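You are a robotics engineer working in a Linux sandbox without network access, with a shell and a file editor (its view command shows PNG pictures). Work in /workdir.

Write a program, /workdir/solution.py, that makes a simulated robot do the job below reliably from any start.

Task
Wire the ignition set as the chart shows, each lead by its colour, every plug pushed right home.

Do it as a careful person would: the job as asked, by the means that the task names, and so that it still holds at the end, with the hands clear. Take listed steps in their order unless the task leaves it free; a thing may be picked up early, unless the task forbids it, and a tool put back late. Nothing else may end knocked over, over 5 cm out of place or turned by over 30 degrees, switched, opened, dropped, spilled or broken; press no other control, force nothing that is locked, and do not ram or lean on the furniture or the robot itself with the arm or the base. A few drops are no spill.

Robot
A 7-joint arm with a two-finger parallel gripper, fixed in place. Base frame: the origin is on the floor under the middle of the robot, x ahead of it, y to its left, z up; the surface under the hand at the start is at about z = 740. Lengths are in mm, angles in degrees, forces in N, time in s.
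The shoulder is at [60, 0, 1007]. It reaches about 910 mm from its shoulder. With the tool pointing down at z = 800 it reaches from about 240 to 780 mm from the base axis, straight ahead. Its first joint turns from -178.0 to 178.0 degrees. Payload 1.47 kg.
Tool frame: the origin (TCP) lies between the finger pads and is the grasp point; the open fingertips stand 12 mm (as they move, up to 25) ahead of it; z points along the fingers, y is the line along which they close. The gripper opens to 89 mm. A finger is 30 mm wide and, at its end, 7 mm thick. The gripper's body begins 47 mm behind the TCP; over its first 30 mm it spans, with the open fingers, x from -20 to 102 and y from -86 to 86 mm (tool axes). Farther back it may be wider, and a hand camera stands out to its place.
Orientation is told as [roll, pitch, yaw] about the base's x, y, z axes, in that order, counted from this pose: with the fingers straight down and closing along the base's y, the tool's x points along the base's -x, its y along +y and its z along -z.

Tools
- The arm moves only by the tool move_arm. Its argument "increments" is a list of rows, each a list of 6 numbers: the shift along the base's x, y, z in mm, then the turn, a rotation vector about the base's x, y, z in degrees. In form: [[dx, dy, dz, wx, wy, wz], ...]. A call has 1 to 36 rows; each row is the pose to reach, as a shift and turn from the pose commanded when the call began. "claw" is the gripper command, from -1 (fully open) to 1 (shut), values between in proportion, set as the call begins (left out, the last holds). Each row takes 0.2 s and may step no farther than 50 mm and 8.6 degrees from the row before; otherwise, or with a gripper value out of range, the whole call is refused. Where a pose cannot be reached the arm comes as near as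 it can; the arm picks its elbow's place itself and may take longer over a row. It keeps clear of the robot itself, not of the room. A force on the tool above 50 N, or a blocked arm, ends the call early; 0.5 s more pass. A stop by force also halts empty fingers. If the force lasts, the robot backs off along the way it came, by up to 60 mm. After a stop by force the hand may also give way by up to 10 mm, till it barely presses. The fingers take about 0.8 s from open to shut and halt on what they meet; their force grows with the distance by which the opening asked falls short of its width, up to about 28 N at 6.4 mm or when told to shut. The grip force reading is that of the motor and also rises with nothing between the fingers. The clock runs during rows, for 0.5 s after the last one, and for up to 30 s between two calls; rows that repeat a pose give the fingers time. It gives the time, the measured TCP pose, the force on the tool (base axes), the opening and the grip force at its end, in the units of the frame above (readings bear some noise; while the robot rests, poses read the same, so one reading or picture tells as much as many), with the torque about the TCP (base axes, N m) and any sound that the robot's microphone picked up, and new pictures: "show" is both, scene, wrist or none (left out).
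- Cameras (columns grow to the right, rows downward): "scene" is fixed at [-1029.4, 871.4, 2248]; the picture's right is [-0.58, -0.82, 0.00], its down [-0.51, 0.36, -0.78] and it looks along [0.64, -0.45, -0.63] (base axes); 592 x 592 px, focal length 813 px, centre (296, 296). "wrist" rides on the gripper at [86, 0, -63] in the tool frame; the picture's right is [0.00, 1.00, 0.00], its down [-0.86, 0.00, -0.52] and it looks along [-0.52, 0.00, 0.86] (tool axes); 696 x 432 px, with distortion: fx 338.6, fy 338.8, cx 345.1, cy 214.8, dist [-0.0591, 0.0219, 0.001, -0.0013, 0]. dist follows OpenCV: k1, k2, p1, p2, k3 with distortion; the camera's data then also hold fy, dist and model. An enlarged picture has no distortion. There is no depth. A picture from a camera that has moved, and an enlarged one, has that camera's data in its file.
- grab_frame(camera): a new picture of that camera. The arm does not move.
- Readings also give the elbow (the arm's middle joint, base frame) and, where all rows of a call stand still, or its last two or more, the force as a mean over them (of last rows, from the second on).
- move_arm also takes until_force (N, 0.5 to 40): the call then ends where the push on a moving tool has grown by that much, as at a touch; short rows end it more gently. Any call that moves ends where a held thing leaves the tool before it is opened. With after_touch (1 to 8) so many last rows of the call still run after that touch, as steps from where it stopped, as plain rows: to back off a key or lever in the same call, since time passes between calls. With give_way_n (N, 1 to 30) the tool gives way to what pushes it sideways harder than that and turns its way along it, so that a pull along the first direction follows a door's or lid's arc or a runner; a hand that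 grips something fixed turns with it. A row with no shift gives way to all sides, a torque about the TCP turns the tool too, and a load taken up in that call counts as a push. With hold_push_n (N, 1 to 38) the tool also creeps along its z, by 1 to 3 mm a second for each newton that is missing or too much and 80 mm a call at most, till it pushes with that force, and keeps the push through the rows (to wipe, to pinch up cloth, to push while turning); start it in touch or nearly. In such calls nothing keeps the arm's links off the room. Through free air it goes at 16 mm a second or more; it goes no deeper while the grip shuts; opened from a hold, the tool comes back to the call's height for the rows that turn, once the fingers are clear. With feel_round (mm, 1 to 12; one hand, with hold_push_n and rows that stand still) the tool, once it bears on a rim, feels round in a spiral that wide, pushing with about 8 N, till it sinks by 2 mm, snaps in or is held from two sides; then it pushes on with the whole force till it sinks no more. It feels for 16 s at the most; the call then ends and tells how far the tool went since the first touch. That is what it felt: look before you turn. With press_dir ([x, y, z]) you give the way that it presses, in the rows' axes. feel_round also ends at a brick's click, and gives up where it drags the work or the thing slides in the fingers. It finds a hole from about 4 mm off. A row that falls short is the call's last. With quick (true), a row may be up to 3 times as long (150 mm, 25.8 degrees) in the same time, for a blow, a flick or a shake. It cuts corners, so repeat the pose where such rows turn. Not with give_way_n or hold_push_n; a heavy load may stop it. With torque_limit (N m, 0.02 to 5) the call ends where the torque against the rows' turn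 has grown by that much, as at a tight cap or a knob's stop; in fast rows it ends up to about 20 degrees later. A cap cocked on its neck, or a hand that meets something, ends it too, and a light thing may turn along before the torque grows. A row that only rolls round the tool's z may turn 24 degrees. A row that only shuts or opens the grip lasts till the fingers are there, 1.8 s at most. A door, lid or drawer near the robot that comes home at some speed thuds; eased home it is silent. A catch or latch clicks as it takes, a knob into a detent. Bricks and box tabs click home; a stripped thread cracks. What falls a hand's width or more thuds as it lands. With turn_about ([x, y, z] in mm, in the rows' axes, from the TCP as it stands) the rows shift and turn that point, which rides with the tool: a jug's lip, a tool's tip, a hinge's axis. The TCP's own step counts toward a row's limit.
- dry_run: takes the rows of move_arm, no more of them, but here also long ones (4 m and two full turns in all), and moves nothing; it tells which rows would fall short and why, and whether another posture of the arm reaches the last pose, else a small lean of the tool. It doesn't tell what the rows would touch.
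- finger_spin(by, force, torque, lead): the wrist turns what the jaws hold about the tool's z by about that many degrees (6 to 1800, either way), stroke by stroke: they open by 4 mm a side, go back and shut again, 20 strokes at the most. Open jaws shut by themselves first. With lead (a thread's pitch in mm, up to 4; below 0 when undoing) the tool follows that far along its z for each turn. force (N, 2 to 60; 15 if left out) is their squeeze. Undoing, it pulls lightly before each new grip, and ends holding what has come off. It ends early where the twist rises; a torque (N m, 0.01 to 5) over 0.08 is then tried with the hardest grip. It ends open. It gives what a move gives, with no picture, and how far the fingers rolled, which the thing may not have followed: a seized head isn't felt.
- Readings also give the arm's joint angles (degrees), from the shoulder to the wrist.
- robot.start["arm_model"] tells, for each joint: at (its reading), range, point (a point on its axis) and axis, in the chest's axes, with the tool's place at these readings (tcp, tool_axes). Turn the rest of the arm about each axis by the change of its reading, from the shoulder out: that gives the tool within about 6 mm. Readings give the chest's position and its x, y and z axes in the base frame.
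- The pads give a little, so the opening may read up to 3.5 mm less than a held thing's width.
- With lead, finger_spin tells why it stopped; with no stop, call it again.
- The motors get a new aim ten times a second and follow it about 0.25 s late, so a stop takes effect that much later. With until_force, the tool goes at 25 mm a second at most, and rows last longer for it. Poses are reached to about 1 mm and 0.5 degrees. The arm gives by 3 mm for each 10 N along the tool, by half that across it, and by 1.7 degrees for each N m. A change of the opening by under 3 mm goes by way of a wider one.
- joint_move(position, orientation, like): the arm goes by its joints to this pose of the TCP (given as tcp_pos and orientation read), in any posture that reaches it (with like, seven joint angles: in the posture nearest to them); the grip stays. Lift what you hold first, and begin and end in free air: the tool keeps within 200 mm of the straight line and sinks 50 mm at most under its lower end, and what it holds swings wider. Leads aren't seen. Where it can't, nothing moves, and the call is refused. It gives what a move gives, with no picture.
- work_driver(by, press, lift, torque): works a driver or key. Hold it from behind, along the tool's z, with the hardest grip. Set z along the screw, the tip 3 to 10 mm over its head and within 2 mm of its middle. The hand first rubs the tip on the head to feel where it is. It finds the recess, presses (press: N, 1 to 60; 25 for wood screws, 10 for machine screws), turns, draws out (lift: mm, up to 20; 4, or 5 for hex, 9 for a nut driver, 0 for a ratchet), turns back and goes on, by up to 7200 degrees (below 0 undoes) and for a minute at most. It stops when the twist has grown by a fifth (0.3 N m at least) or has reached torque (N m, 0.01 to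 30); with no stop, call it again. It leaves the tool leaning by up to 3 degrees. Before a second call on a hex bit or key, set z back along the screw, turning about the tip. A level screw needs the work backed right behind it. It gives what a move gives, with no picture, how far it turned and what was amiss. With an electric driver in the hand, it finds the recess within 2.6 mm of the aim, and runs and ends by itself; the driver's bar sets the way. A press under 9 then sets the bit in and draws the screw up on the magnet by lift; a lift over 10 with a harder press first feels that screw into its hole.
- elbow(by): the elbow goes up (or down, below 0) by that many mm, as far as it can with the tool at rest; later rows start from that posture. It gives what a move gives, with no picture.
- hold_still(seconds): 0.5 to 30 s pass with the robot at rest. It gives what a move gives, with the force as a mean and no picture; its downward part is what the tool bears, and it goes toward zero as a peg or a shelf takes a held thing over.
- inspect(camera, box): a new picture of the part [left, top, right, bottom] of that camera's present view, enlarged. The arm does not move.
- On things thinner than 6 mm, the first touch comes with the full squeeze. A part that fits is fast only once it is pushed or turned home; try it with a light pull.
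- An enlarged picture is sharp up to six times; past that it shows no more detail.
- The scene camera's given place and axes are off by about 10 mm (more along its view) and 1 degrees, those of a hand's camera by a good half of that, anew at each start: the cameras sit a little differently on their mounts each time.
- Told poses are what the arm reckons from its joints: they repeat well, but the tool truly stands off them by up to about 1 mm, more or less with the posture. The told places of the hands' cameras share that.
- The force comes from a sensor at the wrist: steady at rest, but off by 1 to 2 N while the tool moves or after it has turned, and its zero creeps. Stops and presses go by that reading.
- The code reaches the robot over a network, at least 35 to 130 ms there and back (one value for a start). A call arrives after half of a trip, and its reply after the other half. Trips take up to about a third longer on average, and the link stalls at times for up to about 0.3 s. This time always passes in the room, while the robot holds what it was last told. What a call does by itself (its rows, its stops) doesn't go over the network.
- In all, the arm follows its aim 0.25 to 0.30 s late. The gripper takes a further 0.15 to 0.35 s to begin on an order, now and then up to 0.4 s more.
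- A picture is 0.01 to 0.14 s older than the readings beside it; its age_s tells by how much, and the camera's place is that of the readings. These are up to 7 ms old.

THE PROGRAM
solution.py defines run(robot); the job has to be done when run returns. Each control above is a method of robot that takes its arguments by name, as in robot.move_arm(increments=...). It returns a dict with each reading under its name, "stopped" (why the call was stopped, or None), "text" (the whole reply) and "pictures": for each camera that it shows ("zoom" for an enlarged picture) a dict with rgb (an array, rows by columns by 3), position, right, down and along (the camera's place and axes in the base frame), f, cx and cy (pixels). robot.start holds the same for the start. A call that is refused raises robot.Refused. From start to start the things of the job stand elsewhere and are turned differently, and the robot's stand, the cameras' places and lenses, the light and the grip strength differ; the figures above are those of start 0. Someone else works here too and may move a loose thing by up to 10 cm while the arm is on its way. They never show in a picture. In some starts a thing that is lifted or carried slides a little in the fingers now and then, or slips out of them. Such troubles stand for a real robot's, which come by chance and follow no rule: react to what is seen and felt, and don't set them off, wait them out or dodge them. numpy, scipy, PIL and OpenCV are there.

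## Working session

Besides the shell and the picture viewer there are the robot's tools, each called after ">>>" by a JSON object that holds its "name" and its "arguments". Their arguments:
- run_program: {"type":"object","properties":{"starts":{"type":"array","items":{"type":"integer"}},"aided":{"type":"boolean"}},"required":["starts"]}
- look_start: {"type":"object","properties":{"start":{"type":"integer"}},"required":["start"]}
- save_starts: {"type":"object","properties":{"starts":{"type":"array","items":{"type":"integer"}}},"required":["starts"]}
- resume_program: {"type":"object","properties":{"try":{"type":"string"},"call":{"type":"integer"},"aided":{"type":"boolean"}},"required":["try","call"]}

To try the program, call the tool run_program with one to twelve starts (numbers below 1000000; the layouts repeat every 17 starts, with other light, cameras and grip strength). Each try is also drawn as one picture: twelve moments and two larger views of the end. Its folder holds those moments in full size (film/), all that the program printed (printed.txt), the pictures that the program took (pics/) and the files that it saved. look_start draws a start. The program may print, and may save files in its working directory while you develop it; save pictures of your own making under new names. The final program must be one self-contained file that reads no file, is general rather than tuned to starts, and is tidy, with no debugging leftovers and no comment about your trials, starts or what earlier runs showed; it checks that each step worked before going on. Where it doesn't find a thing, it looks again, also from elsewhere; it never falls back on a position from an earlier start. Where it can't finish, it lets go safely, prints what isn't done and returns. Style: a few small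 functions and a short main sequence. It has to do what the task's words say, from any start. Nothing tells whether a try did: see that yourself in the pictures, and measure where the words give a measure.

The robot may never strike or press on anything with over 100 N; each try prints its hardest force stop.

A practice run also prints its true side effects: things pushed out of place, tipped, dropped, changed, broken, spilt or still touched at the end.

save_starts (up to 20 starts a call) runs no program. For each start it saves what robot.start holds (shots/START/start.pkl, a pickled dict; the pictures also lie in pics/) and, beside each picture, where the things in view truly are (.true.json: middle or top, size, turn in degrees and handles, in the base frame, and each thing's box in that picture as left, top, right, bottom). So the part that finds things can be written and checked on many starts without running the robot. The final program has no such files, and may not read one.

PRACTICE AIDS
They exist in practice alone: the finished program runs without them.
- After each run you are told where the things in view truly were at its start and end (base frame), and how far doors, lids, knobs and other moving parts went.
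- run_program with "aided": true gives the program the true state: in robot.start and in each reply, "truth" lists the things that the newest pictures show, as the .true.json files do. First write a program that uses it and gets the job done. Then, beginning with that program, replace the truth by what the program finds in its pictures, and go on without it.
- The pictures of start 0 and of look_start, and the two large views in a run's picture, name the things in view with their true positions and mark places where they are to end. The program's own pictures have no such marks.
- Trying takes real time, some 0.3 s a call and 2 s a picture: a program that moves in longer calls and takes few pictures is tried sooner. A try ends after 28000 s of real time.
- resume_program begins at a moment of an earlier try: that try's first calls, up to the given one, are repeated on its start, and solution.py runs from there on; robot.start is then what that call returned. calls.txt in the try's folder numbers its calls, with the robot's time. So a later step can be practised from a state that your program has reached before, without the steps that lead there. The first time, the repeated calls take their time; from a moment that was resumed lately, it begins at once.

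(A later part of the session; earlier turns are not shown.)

```bash
cd /workdir && cat main.py
```

```text
"""Wires the ignition set as its chart shows.

Once the set is found, places are given in its frame: x into the socket faces, y to the
left from the middle of the ignition unit, z up. A yaw of 0 points at the faces.
"""
import itertools
from collections import Counter, namedtuple

import cv2
import numpy as np
from scipy.ndimage import map_coordinates
from scipy.optimize import least_squares
from scipy.spatial.transform import Rotation

AHEAD, LEFT, UP = np.eye(3)

# The robot.
SHOULDER = np.array([60.0, 0.0, 0.0])
REACH = 705.0
WIDEST = 88.9
FINGERTIP = 25.0

# The set and its leads.
BENCH_Z, SOCKET_Z = 740.0, 775.5
SOCKET_YS = (182.0, 142.0, 54.0, 18.0, -18.0, -54.0, -142.0)
SWITCH_Y = -225.0
BOARDS_FRONT, BOARDS_RIGHT, BOARDS_LEFT = -10.0, -250.0, 217.0
CLEAR_OF_CHART = 90.0
PLUG_LENGTH, PLUG_WIDTH, PIN, BOOT = 26.0, 13.0, 12.0, 8.0
LYING_Z = BENCH_Z + PLUG_WIDTH / 2
HOME_GAP = 1.5

# Hue, its spread and the least saturation of each colour, in the order of wiring.
HUES = {"blue": (222, 25, 0.33), "green": (134, 30, 0.27), "yellow": (47, 9, 0.5), "red": (0, 13, 0.33)}

# The handling: the grip's place behind a plug's centre, the opening round it, heights of the TCP.
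GRIP_BEHIND, JAWS = 5.0, 23.0
CARRY_Z, HOVER_Z, HIGH_Z = 812.0, 850.0, 1100.0

# So many square mm of cable under the fingertips are in their way.
CLUTTERED = 12

Plug = namedtuple("Plug", "centre yaw")


def heading(yaw):
    return np.array([np.cos(np.radians(yaw)), np.sin(np.radians(yaw)), 0.0])


def bearing(vector):
    return np.degrees(np.arctan2(vector[1], vector[0]))


def wrap(angle):
    return (angle + 180) % 360 - 180


def turn(yaw, tilt=0.0, roll=0.0):
    return Rotation.from_euler("xyz", [roll, -tilt, yaw], degrees=True)


def level(point, z):
    return np.array([point[0], point[1], z])


def claw(width):
    return 1 - 2 * width / WIDEST


def socket(y):
    return np.array([0.0, y, SOCKET_Z])


# ---------------------------------------------------------------- camera and arm

class View:
    """A wrist picture, placed by the set's frame (x, y, yaw) and the camera's mount error."""

    def __init__(self, picture, frame, mount, white=1.0):
        self.picture = picture
        self.rgb = (picture["rgb"] / white).astype(np.float32)
        axes = Rotation.from_matrix(np.array([picture[k] for k in ("right", "down", "along")]).T)
        self.eye = turn(-frame[2]).apply(picture["position"] + axes.apply(mount[:3]) - level(frame, 0))
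        self.axes = (turn(-frame[2]) * axes * Rotation.from_rotvec(mount[3:], degrees=True)).as_matrix()
        self.focal = np.array([picture["f"], picture.get("fy", picture["f"])])
        self.middle = np.array([picture["cx"], picture["cy"]])
        self.dist = np.array(picture.get("dist", np.zeros(5)), float)

    def pixels(self, points):
        seen = (points - self.eye) @ self.axes
        x, y = (np.clip(seen[..., i] / np.maximum(seen[..., 2], 1e-3), -2, 2) for i in (0, 1))
        k1, k2, p1, p2, k3 = self.dist
        r = x * x + y * y
        gain = 1 + r * (k1 + r * (k2 + r * k3))
        bent = [x * gain + 2 * p1 * x * y + p2 * (r + 2 * x * x),
                y * gain + 2 * p2 * x * y + p1 * (r + 2 * y * y)]
        return np.stack(bent, -1) * self.focal + self.middle

    def behind(self, points, z):
        """Where the lines of sight through these points meet the level z."""
        rays = points - self.eye
        return self.eye + rays * (z - self.eye[2]) / np.minimum(rays[..., 2:], -1e-3)

    def at_level(self, pixel, z):
        flat = cv2.undistortPoints(((pixel - self.middle) / self.focal)[None, None], np.eye(3), self.dist)
        return self.behind(self.eye + self.axes @ np.append(flat, 1), z)

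    def sample(self, grid):
        at = self.pixels(grid).astype(np.float32)
        return cv2.remap(self.rgb, at[..., 0], at[..., 1], cv2.INTER_LINEAR)


def grid(centre, across, down, half, step):
    a, b = (np.arange(-h, h + step / 2, step) for h in half)
    return centre + a[None, :, None] * across + b[:, None, None] * down


class Arm:
    """Moves the tool and takes pictures in the set's frame."""

    def __init__(self, robot):
        self.robot, self.reading = robot, robot.start
        self.frame, self.mount, self.white = np.zeros(3), np.zeros(6), 1.0
        self.latched = set()  # sockets whose plug has snapped in since any plug was last heard to pop out

    def local(self, point):
        return turn(-self.frame[2]).apply(point - level(self.frame, 0))

    @property
    def tcp(self):
        return self.local(self.reading["tcp_pos"])

    @property
    def angles(self):
        roll, pitch, yaw = self.reading["orientation"]
        return np.array([wrap(yaw - self.frame[2]), -pitch, roll])

    def span(self, point):
        return np.linalg.norm((point - self.local(SHOULDER))[:2])

    def heard(self, sound):
        return sound in str(self.reading.get("heard"))

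    def move(self, rows, **options):
        self.reading = self.robot.move_arm(increments=np.asarray(rows, float).tolist(), **options)
        if self.heard("pop"):
            self.latched.clear()
        return not self.reading["stopped"] and not any(key.startswith("out of reach") for key in self.reading)

    def sweep(self, shift, swing, step=40.0, **options):
        """Shifts the tool and changes its yaw, tilt and roll; False if it was stopped."""
        shift, angles = turn(self.frame[2]).apply(shift), self.angles + [self.frame[2], 0, 0]
        count = int(max(np.linalg.norm(shift) / step, np.linalg.norm(swing) / 8)) + 1
        parts, done = np.minimum(np.arange(1, count + 2) / count, 1), 0.0
        for first in range(0, len(parts), 36):
            batch, undo = parts[first:first + 36], turn(*angles + done * swing).inv()
            turns = [(turn(*angles + t * swing) * undo).as_rotvec(degrees=True) for t in batch]
            if not self.move(np.c_[np.outer(batch - done, shift), turns], **options):
                return False
            done = batch[-1]
        return True

    def go(self, point, yaw=0.0, tilt=0.0, **options):
        return self.sweep(np.asarray(point) - self.tcp, wrap([yaw, tilt, 0] - self.angles), **options)

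    def rise(self, z, **options):
        return self.sweep((z - self.tcp[2]) * UP, np.zeros(3), **options)

    def travel(self, point, yaw=0.0, tilt=0.0, **options):
        """Like go, but first unwinds the wrist if the shorter turn would run into its stop."""
        shoulder, point = self.local(SHOULDER), np.asarray(point, float)
        roll = self.reading["joint angles"][6]
        roll += wrap(180 - self.angles[0] + bearing(self.tcp - shoulder) - roll)
        roll += wrap(bearing(point - shoulder) - bearing(self.tcp - shoulder)) - wrap(yaw - self.angles[0])
        if abs(roll) > 180 + np.interp(self.span(point), [500, 600, 700], [28, 20, 0]):
            self.sweep(np.zeros(3), np.array([wrap(yaw - self.angles[0]) + 300 * np.sign(roll), 0, 0]))
        return self.go(point, yaw, tilt, **options)

    def straighten(self, point, yaw):
        """Goes by the joints, above everything on the bench, into an upright posture over point."""
        self.rise(HIGH_Z)
        point = turn(self.frame[2]).apply(level(point, HIGH_Z)) + level(self.frame, 0)
        yaw, azimuth = float(wrap(yaw + self.frame[2])), float(bearing(point - SHOULDER))
        for roll in (150, -150) if wrap(yaw - azimuth) > 0 else (-150, 150):
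            try:
                self.reading = self.robot.joint_move(position=point.tolist(), orientation=[0, 0, yaw],
                                                     like=[azimuth, 10, 0, 100, 0, 80, roll])
                return
            except self.robot.Refused as e:  #D
                log('REFUSED', e)  #D
            except self.robot.Refused:
                continue

    def grip(self, width):
        self.move(np.zeros((4, 6)), claw=claw(width))
        return self.reading["opening"]

    def look(self):
        picture = self.robot.grab_frame(camera="wrist")["pictures"]["wrist"]
        self.white = np.median(picture["rgb"].reshape(-1, 3), axis=0) + 1
        return View(picture, self.frame, self.mount, self.white)

    def zoom(self, box):
        picture = self.robot.inspect(camera="wrist", box=box)["pictures"]["zoom"]
        return View(picture, self.frame, self.mount, self.white)


# ---------------------------------------------------------------- the set and its chart

def ring_candidates(view):
    """Places of light rings of about a socket's size."""
    grey = cv2.resize(view.picture["rgb"].min(axis=2), None, fx=3, fy=3, interpolation=cv2.INTER_CUBIC)
    found = []
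    for threshold in range(40, 220, 12):
        light = (grey > threshold).astype(np.uint8)
        outlines, tree = cv2.findContours(light, cv2.RETR_CCOMP, cv2.CHAIN_APPROX_NONE)
        for i, outline in enumerate(outlines):
            if tree[0, i, 2] < 0 or not 50 < len(outline) < 600:
                continue
            middle, size, _ = cv2.fitEllipse(outline)
            if abs(cv2.contourArea(outline) / (np.pi * size[0] * size[1] / 4 + 1e-6) - 1) > 0.05:
                continue
            point = view.at_level((np.array(middle) - 1) / 3, SOCKET_Z)
            width = max(size) / 3 * (point - view.eye) @ view.axes[:, 2] / view.focal[0]
            if 13 < width < 24 and all(np.linalg.norm(point - other) > 8 for other in found):
                found.append(point)
    return found


def unit_frame(view):
    """The rough frame of the ignition unit, known by its four evenly spaced rings."""
    rings = ring_candidates(view)
    for a, b in itertools.permutations(rings, 2):
        inward, scale = np.cross(b - a, UP), np.linalg.norm(b - a) / (SOCKET_YS[2] - SOCKET_YS[5])
        even = all(min(np.linalg.norm(a + (b - a) * t - ring) for ring in rings) < 4 for t in (1 / 3, 2 / 3))
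        if even and abs(scale - 1) < 0.17 and inward @ (a - view.eye) > 0:
            return np.append((a + b)[:2] / 2, bearing(inward))
    return None


def match_ring(view, y, search=14, step=0.25):
    """The best place for a socket's ring on the faces near y, and how well it matches."""
    places = grid(socket(y), LEFT, UP, (10 + search,) * 2, step)
    radii = np.linalg.norm(grid(0, LEFT, UP, (10, 10), step), axis=2)
    ring = np.interp(radii, [2.6, 3.4, 4.6, 5.4, 8.2, 9.0], [0, 0.4, 0.4, 1, 1, 0.15]).astype(np.float32)
    match = cv2.matchTemplate(view.sample(places).min(axis=2), ring, cv2.TM_CCOEFF_NORMED)
    best = np.array(np.unravel_index(match.argmax(), match.shape))
    return places[tuple(best + len(ring) // 2)], match.max()


def adjust(arm, sightings):
    """Fits the set's frame and the camera's mount error to the rings seen so far."""
    def errors(x):
        views = [(View(picture, x[:3], x[3:]), rings) for picture, rings in sightings]
        seen = [(view.pixels(socket(y)) - pixel) * np.linalg.norm(socket(y) - view.eye) / view.focal
                for view, rings in views for y, pixel in rings]
        return np.concatenate(seen + [0.2 * x[3:] / [6, 6, 9, 0.6, 0.6, 0.6]])

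    fit = least_squares(errors, np.r_[arm.frame, arm.mount], loss="soft_l1", f_scale=0.3)
    arm.frame, arm.mount = fit.x[:3], fit.x[3:]
    log('adjust', [len(r) for _, r in sightings], fit.x, fit.fun.std())  #D


def sight_rings(arm, picture, sightings, least):
    """Adds the rings that match well in this picture to the sightings, and fits anew."""
    view = View(picture, arm.frame, arm.mount)
    matches = [(y, *match_ring(view, y)) for y in SOCKET_YS]
    rings = [(y, view.pixels(place)) for y, place, score in matches if score > least]
    if len(rings) > 1:
        sightings.append((picture, rings))
        adjust(arm, sightings)


def find_set(arm):
    """Looks round the bench for the ignition unit; returns the picture that shows it."""
    arm.frame, arm.mount = np.zeros(3), np.zeros(6)
    arm.grip(WIDEST)
    nearest = sorted((40, 0, -40), key=lambda azimuth: abs(azimuth - bearing(arm.tcp - SHOULDER)))
    arm.straighten(SHOULDER + 400 * heading(nearest[0]), nearest[0] - 20)
    for azimuth, tilt in [(a, 25) for a in nearest] + [(a, 15) for a in (-60, -20, 20, 60)]:
        spot = level(SHOULDER + 340 * heading(azimuth), 900)
        if arm.tcp[2] > 1000:
            arm.travel(level(spot, 1060), azimuth, tilt)
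        arm.travel(spot, azimuth, tilt)
        view = arm.look()
        frame = unit_frame(view)
        if frame is not None:
            arm.frame = frame
            return view.picture
    return None


def survey(arm):
    """Finds the set and measures it from several sides; False if that fails."""
    picture, sightings = find_set(arm), []
    if picture is None:
        return False
    sight_rings(arm, picture, sightings, 0.7)
    for x, y, z, yaw, tilt in ((-25, -100, 880, -25, 0), (-35, -100, 835, -25, 20), (-50, 0, 805, 0, 0),
                               (-50, 160, 805, 0, 0), (-30, 140, 840, 20, 20), (-20, 140, 880, -25, 0)):
        arm.travel([x, y, z], yaw, tilt)
        sight_rings(arm, arm.look().picture, sightings, 0.85)
    return len(sightings) > 3


def coloured(rgb, colour):
    hue, saturation, value = cv2.split(cv2.cvtColor(rgb, cv2.COLOR_RGB2HSV))
    middle, spread, least = HUES[colour]
    return (abs(wrap(hue - middle)) < spread) & (saturation > least) & (saturation * value > 0.12)


def other_colours(rgb, colour):
    return np.any([coloured(rgb, other) for other in HUES if other != colour], axis=0)


def chart_strokes(view):
    """The colours of the eight lead ends drawn on the chart, from left to right."""
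    votes, names = Counter(), [None, *HUES]
    for slope in (-0.15, 0, 0.15):
        rgb = view.sample(grid(np.array([250, 0, 880]), slope * UP - LEFT, UP, (450, 130), 1.0))
        for row in sum(coloured(rgb, colour) * names.index(colour) for colour in HUES):
            strokes = tuple(names[n] for n, run in itertools.groupby(row) if n and len(list(run)) > 2)
            if sorted(strokes) == sorted(2 * list(HUES)):
                votes[strokes] += 1
    log('chart', votes.most_common(3))  #D
    return next((strokes for strokes, count in votes.most_common(1) if count > 10), None)


def read_chart(arm):
    """The places (y) of each lead's two ends; the last end drawn is the stop switch's own."""
    for spot in ((-10, 0, 1050), (-10, 90, 1080), (-10, -90, 1080)):
        arm.travel(spot, 0, 30)
        strokes = chart_strokes(arm.look())
        if strokes:
            ends = list(zip(strokes, (*SOCKET_YS, SWITCH_Y)))
            return {colour: [y for drawn, y in ends if drawn == colour] for colour in HUES}
    return None


# ---------------------------------------------------------------- seeing plugs and cables

def body_points():
    """Points on the rounded corners of a plug's body, about its centre."""
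    corners = np.array(list(itertools.product((-1, 1), repeat=3)))
    leans = np.array([lean for lean in itertools.product((0, 1, 2), repeat=3) if any(lean)])
    half = np.array([PLUG_LENGTH, PLUG_WIDTH, PLUG_WIDTH]) / 2 - 1.5
< truncated lines 348-372 >
... return [places[o[:, 0, 1], o[:, 0, 0]] for o in outlines if 200 < cv2.contourArea(o) * step ** 2 < 1200]


def boot_shade(view, plug):
    """The brightness behind a plug's body, where its black boot should be, against the bench beside it."""
    back, side = heading(plug.yaw + 180), heading(plug.yaw + 90)
    middle = plug.centre + (PLUG_LENGTH + BOOT) / 2 * back
    boot = view.sample(grid(middle + 2 * UP, back, side, (3, 2), 1.0)).max(axis=2)
    around = view.sample(grid(plug.centre, back, side, (30, 20), 2.0)).max(axis=2)
    return np.percentile(boot, 30) / (np.median(around) + 1e-3)


def is_seated(view, point):
    """Whether what appears at this point of the bench is a plug that sits in a socket."""
    seats = np.array([socket(y) - PLUG_LENGTH / 2 * AHEAD for y in SOCKET_YS])
    return np.linalg.norm(seats - view.behind(point, SOCKET_Z), axis=1).min() < 10


def loose_plugs(view, colour, centre, half):
    """The plugs of this colour that lie on the bench within half of centre."""
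    plugs = []
    for outline in blobs(view, colour, level(centre, LYING_Z), half, 0.75):
        fits = [least_squares(lambda x: outline_errors(view, outline, level(x, LYING_Z), x[2]),
                              [*outline.mean(axis=0)[:2], yaw], loss="soft_l1") for yaw in (0, 60, 120)]
        fit = min(fits, key=lambda fit: fit.cost)
        either_way = [Plug(level(fit.x, LYING_Z), wrap(fit.x[2] + half_turn)) for half_turn in (0, 180)]
        plug = min(either_way, key=lambda plug: boot_shade(view, plug))
        x, y, _ = plug.centre
        in_set = is_seated(view, plug.centre) or (x > BOARDS_FRONT and BOARDS_RIGHT + 10 < y < BOARDS_LEFT - 10)
        log('blob', colour, plug.centre[:2], round(plug.yaw), 'err', fit.fun.mean(), fit.fun.std(), 'boot', boot_shade(view, plug), in_set)  #D
        if not in_set and -1.5 < fit.fun.mean() < 3 and fit.fun.std() < 1.5 and boot_shade(view, plug) < 0.55:
            plugs.append(plug)
    return plugs


def cable_of(view, colour, plug):
    """Follows a plug's cable over the bench: points 6 mm apart, each with the cable's yaw."""
    point, yaw = level(plug.centre - (PLUG_LENGTH / 2 + BOOT) * heading(plug.yaw), BENCH_Z + 3), plug.yaw
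    mask = cv2.GaussianBlur(coloured(view.rgb, colour).astype(np.float32), (0, 0), 1.2)
    for _ in range(45):
        yaws = yaw + np.arange(-40, 41, 4)
        paths = point - np.arange(3, 16)[:, None] * np.array([heading(y) for y in yaws])[:, None]
        support = map_coordinates(mask, view.pixels(paths).T[::-1], order=1).mean(axis=0)
        if support.max() < 0.2:
            return
        yaw = yaws[(support - 0.002 * abs(yaws - yaw)).argmax()]
        point = point - 6 * heading(yaw)
        yield point, yaw


def clutter(view, colour, point, yaw):
    """The area of leads that lies where the fingers would come down, beside what they are to grip."""
    rgb = view.sample(grid(point, heading(yaw), heading(yaw + 90), (18, 20), 1.0))
    return other_colours(rgb, colour).sum() + coloured(rgb, colour)[abs(np.arange(-20, 21)) > 9].sum()


def has_room(arm, point, yaw):
    """Whether the hand reaches down to the bench here, clear of the set and the chart."""
    corners = point + turn(yaw).apply([(x, y, 0) for x in (-17, 17) for y in (-40, 40)])
    on_boards = [x > BOARDS_FRONT and BOARDS_RIGHT < y < BOARDS_LEFT for x, y, _ in corners]
    return arm.span(point) < REACH and corners[:, 0].max() < CLEAR_OF_CHART and not any(on_boards)


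def cable_holds(arm, view, colour, plug):
    """Places and yaws at which a plug's cable can be gripped, the clear ones first."""
    spots = [spot for spot in list(cable_of(view, colour, plug))[4:] if has_room(arm, *spot)]
    return sorted(spots, key=lambda spot: clutter(view, colour, *spot) // CLUTTERED)


def heaped_plugs(arm, view, colour):
    """Rough poses of loose plugs that touch or are partly hidden, by the cables that lead away from them."""
    def leads_away(plug):
        return any(np.linalg.norm(point - plug.centre) > 120 for point, _ in cable_of(view, colour, plug))

    outlines = blobs(view, colour, level(view.eye + 100 * AHEAD, LYING_Z), 330, 0.75)
    guesses = [Plug(outline.mean(axis=0), yaw) for outline in outlines for yaw in range(-180, 180, 30)]
    return [plug for plug in guesses
            if not is_seated(view, plug.centre) and leads_away(plug) and cable_holds(arm, view, colour, plug)]


def find_plugs(arm, colour, side):
    """Looks over the bench, first on this side of the set, for loose plugs of this colour."""
    arm.rise(max(arm.tcp[2], HOVER_Z), claw=claw(WIDEST))
    views = []
    for spot in ((-30, 320 * side), (-110, 200 * side), (-100, 0), (-110, -200 * side), (-30, -320 * side)):
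        point, shoulder = level(spot, 1010), level(arm.local(SHOULDER), 1010)
        point = shoulder + (point - shoulder) * min(1, 630 / arm.span(point))
        if not arm.travel(point, 0, -10) or abs(arm.reading["joint angles"][2]) > 60:
            arm.straighten(point, 0)
            arm.travel(point, 0, -10)
        views.append(arm.look())
        plugs = loose_plugs(views[-1], colour, views[-1].eye + 100 * AHEAD, 330)
        if plugs:
            return views[-1], plugs
    for view in views:
        plugs = heaped_plugs(arm, view, colour)
        log('heap', colour, [(p.centre[:2], p.yaw) for p in plugs])  #D
        if plugs:
            break
    return view, plugs


def held_front(arm, colour):
    """How far ahead of the TCP the held plug's front appears; nan unless it sits well and alone in the fingers."""
    view, yaw = arm.zoom([265, 235, 435, 405]), arm.angles[0]
    rgb = view.sample(grid(arm.tcp - 20 * UP, heading(yaw), heading(yaw + 90), (45, 8), 0.1))
    _, patches = cv2.connectedComponents(coloured(rgb, colour).astype(np.uint8))
    largest = np.bincount(patches[patches > 0], minlength=2)[1:].argmax() + 1
    body = np.flatnonzero((patches == largest).sum(axis=0) > 60)
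    front, pinched = body.max(initial=0) * 0.1 - 45, other_colours(rgb, colour)[:, body].sum() > 600
    log('held', np.array([body.min(initial=900) * 0.1 - 45, front]), len(body), 'PINCHED' * int(pinched))  #D
    return front if len(body) > 120 and 13 < front < 32 and not pinched else np.nan


def gap_at(arm, colour, y):
    """The gap between the face and the plug of this colour in socket y; inf if there is no such plug."""
    arm.rise(max(arm.tcp[2], HOVER_Z))
    arm.travel([-20, y, HOVER_Z + 10])
    view, home = arm.zoom([255, 160, 435, 290]), socket(y) - PLUG_LENGTH / 2 * AHEAD
    for outline in blobs(view, colour, home, 30, 0.25):
        front, left, _, right = outline_errors(view, outline, home, 0)[::6]
        log('gap', colour, y, front, left, right)  #D
        if max(abs(left), abs(right)) < 4 and front < PIN:
            return front
    return np.inf


# ---------------------------------------------------------------- handling

def grip_point(plug):
    return plug.centre - GRIP_BEHIND * heading(plug.yaw)


def reach_down(arm, point, yaw, gap):
    """Lowers the fingertips to gap above the bench, or onto what lies there; returns their height."""
    if not arm.go(level(point, BENCH_Z + FINGERTIP + 22), yaw, step=20):
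        return np.inf
    if not arm.go(level(point, BENCH_Z + FINGERTIP + gap), yaw, step=2, until_force=4):
        arm.rise(arm.tcp[2] + 0.5)
    return arm.tcp[2] - BENCH_Z - FINGERTIP


def let_go(arm):
    arm.grip(JAWS)
    arm.rise(max(arm.tcp[2], HOVER_Z))


def pull_for(arm, plug, point):
    """The pull on its cable at point that should bring a plug into the open."""
    x, y, _ = point
    goal = (-210, np.clip(y, BOARDS_RIGHT - 30, BOARDS_LEFT + 30), 0) if x > -150 else (x, y - 100 * np.sign(y), 0)
    way = heading(bearing(goal - point))
    needed = next((d for d in range(25, 110, 10) if has_room(arm, grip_point(plug) + d * way, plug.yaw)), 110)
    return (needed + 25) * way


def draw_in(arm, view, colour, plug):
    """Draws a plug by its cable toward the open bench; False if the cable offers no hold."""
    spots = cable_holds(arm, view, colour, plug)
    while spots:
        point, yaw = spots[0][0], (spots[0][1] + 90) % 180 - 90
        log('draw', point, round(yaw), pull_for(arm, plug, point), clutter(view, colour, *spots[0]))  #D
        over = arm.travel(level(point, HOVER_Z), yaw, claw=claw(JAWS))
        held = over and reach_down(arm, point, yaw, -2) < 2.5 and 2 < arm.grip(0) < 5
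        if held:
            arm.rise(arm.tcp[2] + 8)
            arm.sweep(pull_for(arm, plug, point), np.zeros(3), step=10, until_force=5)
        let_go(arm)
        if held:
            return True
        spots = [spot for spot in spots if np.linalg.norm(spot[0] - point) > 40]
    return False


def holds_plug(arm):
    return abs(arm.reading["opening"] - PLUG_WIDTH) < 0.9


def pick_up(arm, colour, plug):
    """Takes a plug by its sides after a close look; returns its held_front, or nan with open fingers."""
    if not (has_room(arm, grip_point(plug), plug.yaw) and arm.travel(level(grip_point(plug), HOVER_Z), plug.yaw)):
        return np.nan
    view = arm.look()
    near = loose_plugs(view, colour, plug.centre, 45)
    plug = min(near, key=lambda other: np.linalg.norm(other.centre - plug.centre), default=None)
    if plug is None or not has_room(arm, grip_point(plug), plug.yaw):
        return np.nan
    log('clutter', clutter(view, colour, grip_point(plug), plug.yaw))  #D
    for gap in (1, 5.5) if clutter(view, colour, grip_point(plug), plug.yaw) < CLUTTERED else (5.5,):
        arm.grip(JAWS)
        if reach_down(arm, grip_point(plug), plug.yaw, gap) > 7:
            break
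        arm.grip(0)
        front = held_front(arm, colour) if holds_plug(arm) else np.nan
        if np.isfinite(front):
            return front
    let_go(arm)
    return np.nan


def put_down(arm, colour):
    """Lays what the fingers still hold on the clearest bit of bench nearby."""
    def crowding(spot):
        return sum(clutter(view, colour, spot - behind * AHEAD, 0) for behind in (-10, 25))

    if arm.reading["opening"] > 2:
        arm.go([-60, *arm.tcp[1:]], step=15)
        arm.go([-100, arm.tcp[1], HOVER_Z], step=15)
        view = arm.look()
        spots = [np.array([x, arm.tcp[1] + dy, LYING_Z]) for dy in (0, -30, 30, -60, 60) for x in (-80, -110, -140)]
        spot = min(spots, key=lambda spot: crowding(spot) // CLUTTERED)
        log('putdown', spot, crowding(spot))  #D
        arm.go(level(spot, CARRY_Z), step=15)
        reach_down(arm, spot, 0, 3)
    let_go(arm)


def carry(arm, y):
    """Carries the held plug low round the set to the front of socket y."""
    arm.rise(CARRY_Z, step=15)
    x, side, _ = arm.tcp
    for point in ([min(x, -75), np.clip(side, BOARDS_RIGHT - 50, BOARDS_LEFT + 50)], [-75, y], [-45, y]):
        if not (holds_plug(arm) and arm.travel(level(point, CARRY_Z), step=25)):
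            return False
    return holds_plug(arm)


def press(arm, force):
    """Pushes straight at the faces till the tool bears."""
    arm.sweep(40 * AHEAD, np.zeros(3), step=1.5, until_force=force)
    log('push', arm.tcp, arm.reading.get('heard'))  #D


def push_home(arm, home):
    """Pushes the held plug in till the TCP is at home, feeling round for the hole if need be."""
    def is_in():
        return arm.heard("snap") or arm.tcp[0] > home[0] - 2

    before = home - (PIN + 4) * AHEAD
    if not arm.go(before, step=4, until_force=8):
        return False
    press(arm, 18)
    if not is_in():
        arm.go(before, step=10)
        arm.move(np.zeros((10, 6)), hold_push_n=18, press_dir=heading(arm.frame[2]).tolist(), feel_round=6)
        log('push', arm.tcp, arm.reading.get('heard'))  #D
    return is_in()


def bring_home(arm, colour, y, front):
    """Takes the plug just gripped from the bench to socket y, or lays it down again if that goes amiss."""
    home = level([-PLUG_LENGTH / 2 - GRIP_BEHIND, y], arm.tcp[2] + SOCKET_Z + 0.5 - LYING_Z)
    if carry(arm, y) and abs(held_front(arm, colour) - front) < 3 and push_home(arm, home):
        if arm.heard("snap"):
            arm.latched.add(y)
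        let_go(arm)
    else:
        put_down(arm, colour)


def press_again(arm, y, gap, force):
    """Takes a new, low grip on the plug that stands in socket y and pushes it."""
    hold = socket(y) - (gap + PLUG_LENGTH / 2 + GRIP_BEHIND + 3) * AHEAD + (FINGERTIP - 5) * UP
    arm.go(level(hold, HOVER_Z), claw=claw(JAWS))
    if arm.go(hold, step=5, until_force=5):
        arm.grip(0)
        if holds_plug(arm):
            press(arm, force)
            if arm.heard("snap"):
                arm.latched.add(y)
    let_go(arm)


def check_socket(arm, colour, y):
    """Looks at socket y, and pushes its plug again unless it has snapped home; returns the gap that is left."""
    gap = gap_at(arm, colour, y)
    for force in (20, 28):
        if gap < PIN and (gap > HOME_GAP or y not in arm.latched):
            press_again(arm, y, gap, force)
            gap = gap_at(arm, colour, y)
    return gap


def plug_in(arm, colour, y, side):
    """Brings a plug of this colour home in socket y; its lead is looked for on this side first."""
    hemmed_in = False
    for _ in range(12):
        view, plugs = find_plugs(arm, colour, side)
        if not plugs:
            return
        plugs.sort(key=lambda plug: np.linalg.norm(plug.centre - socket(y)))
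        if hemmed_in or not has_room(arm, grip_point(plugs[0]), plugs[0].yaw):
            hemmed_in = False
            if any(draw_in(arm, view, colour, plug) for plug in plugs):
                continue
            plugs.reverse()
        front = pick_up(arm, colour, plugs[0])
        hemmed_in = np.isnan(front)
        if not hemmed_in:
            bring_home(arm, colour, y, front)
            if check_socket(arm, colour, y) < PIN:
                return


def wire(arm, wiring):
    """Plugs in every lead and then checks all sockets again; returns the ends that aren't home."""
    ends = [(colour, y) for colour in wiring for y in sorted(wiring[colour], key=abs, reverse=True) if y != SWITCH_Y]
    gaps = dict.fromkeys(ends, np.inf)
    for _ in range(3):
        for colour, y in ends:
            if gaps[colour, y] > PIN:
                plug_in(arm, colour, y, np.sign(sum(wiring[colour])))
        gaps = {(colour, y): check_socket(arm, colour, y) for colour, y in sorted(ends, key=lambda end: end[1])}
        if max(gaps.values()) <= HOME_GAP:
            break
    return [end for end in ends if gaps[end] > HOME_GAP]


def run(robot):
    arm = Arm(robot)
    wiring = read_chart(arm) if any(survey(arm) for _ in range(2)) else None
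    if wiring is None:
        print("Not done: no lead is wired, as the ignition set or its chart was not found.")
        return
    for colour, y in wire(arm, wiring):
        print(f"Not done: no {colour} plug is home in socket {SOCKET_YS.index(y) + 1} from the left.")
    arm.travel([-60, 0, 950], 0, 10, claw=claw(WIDEST))
    arm.look()  #D
```

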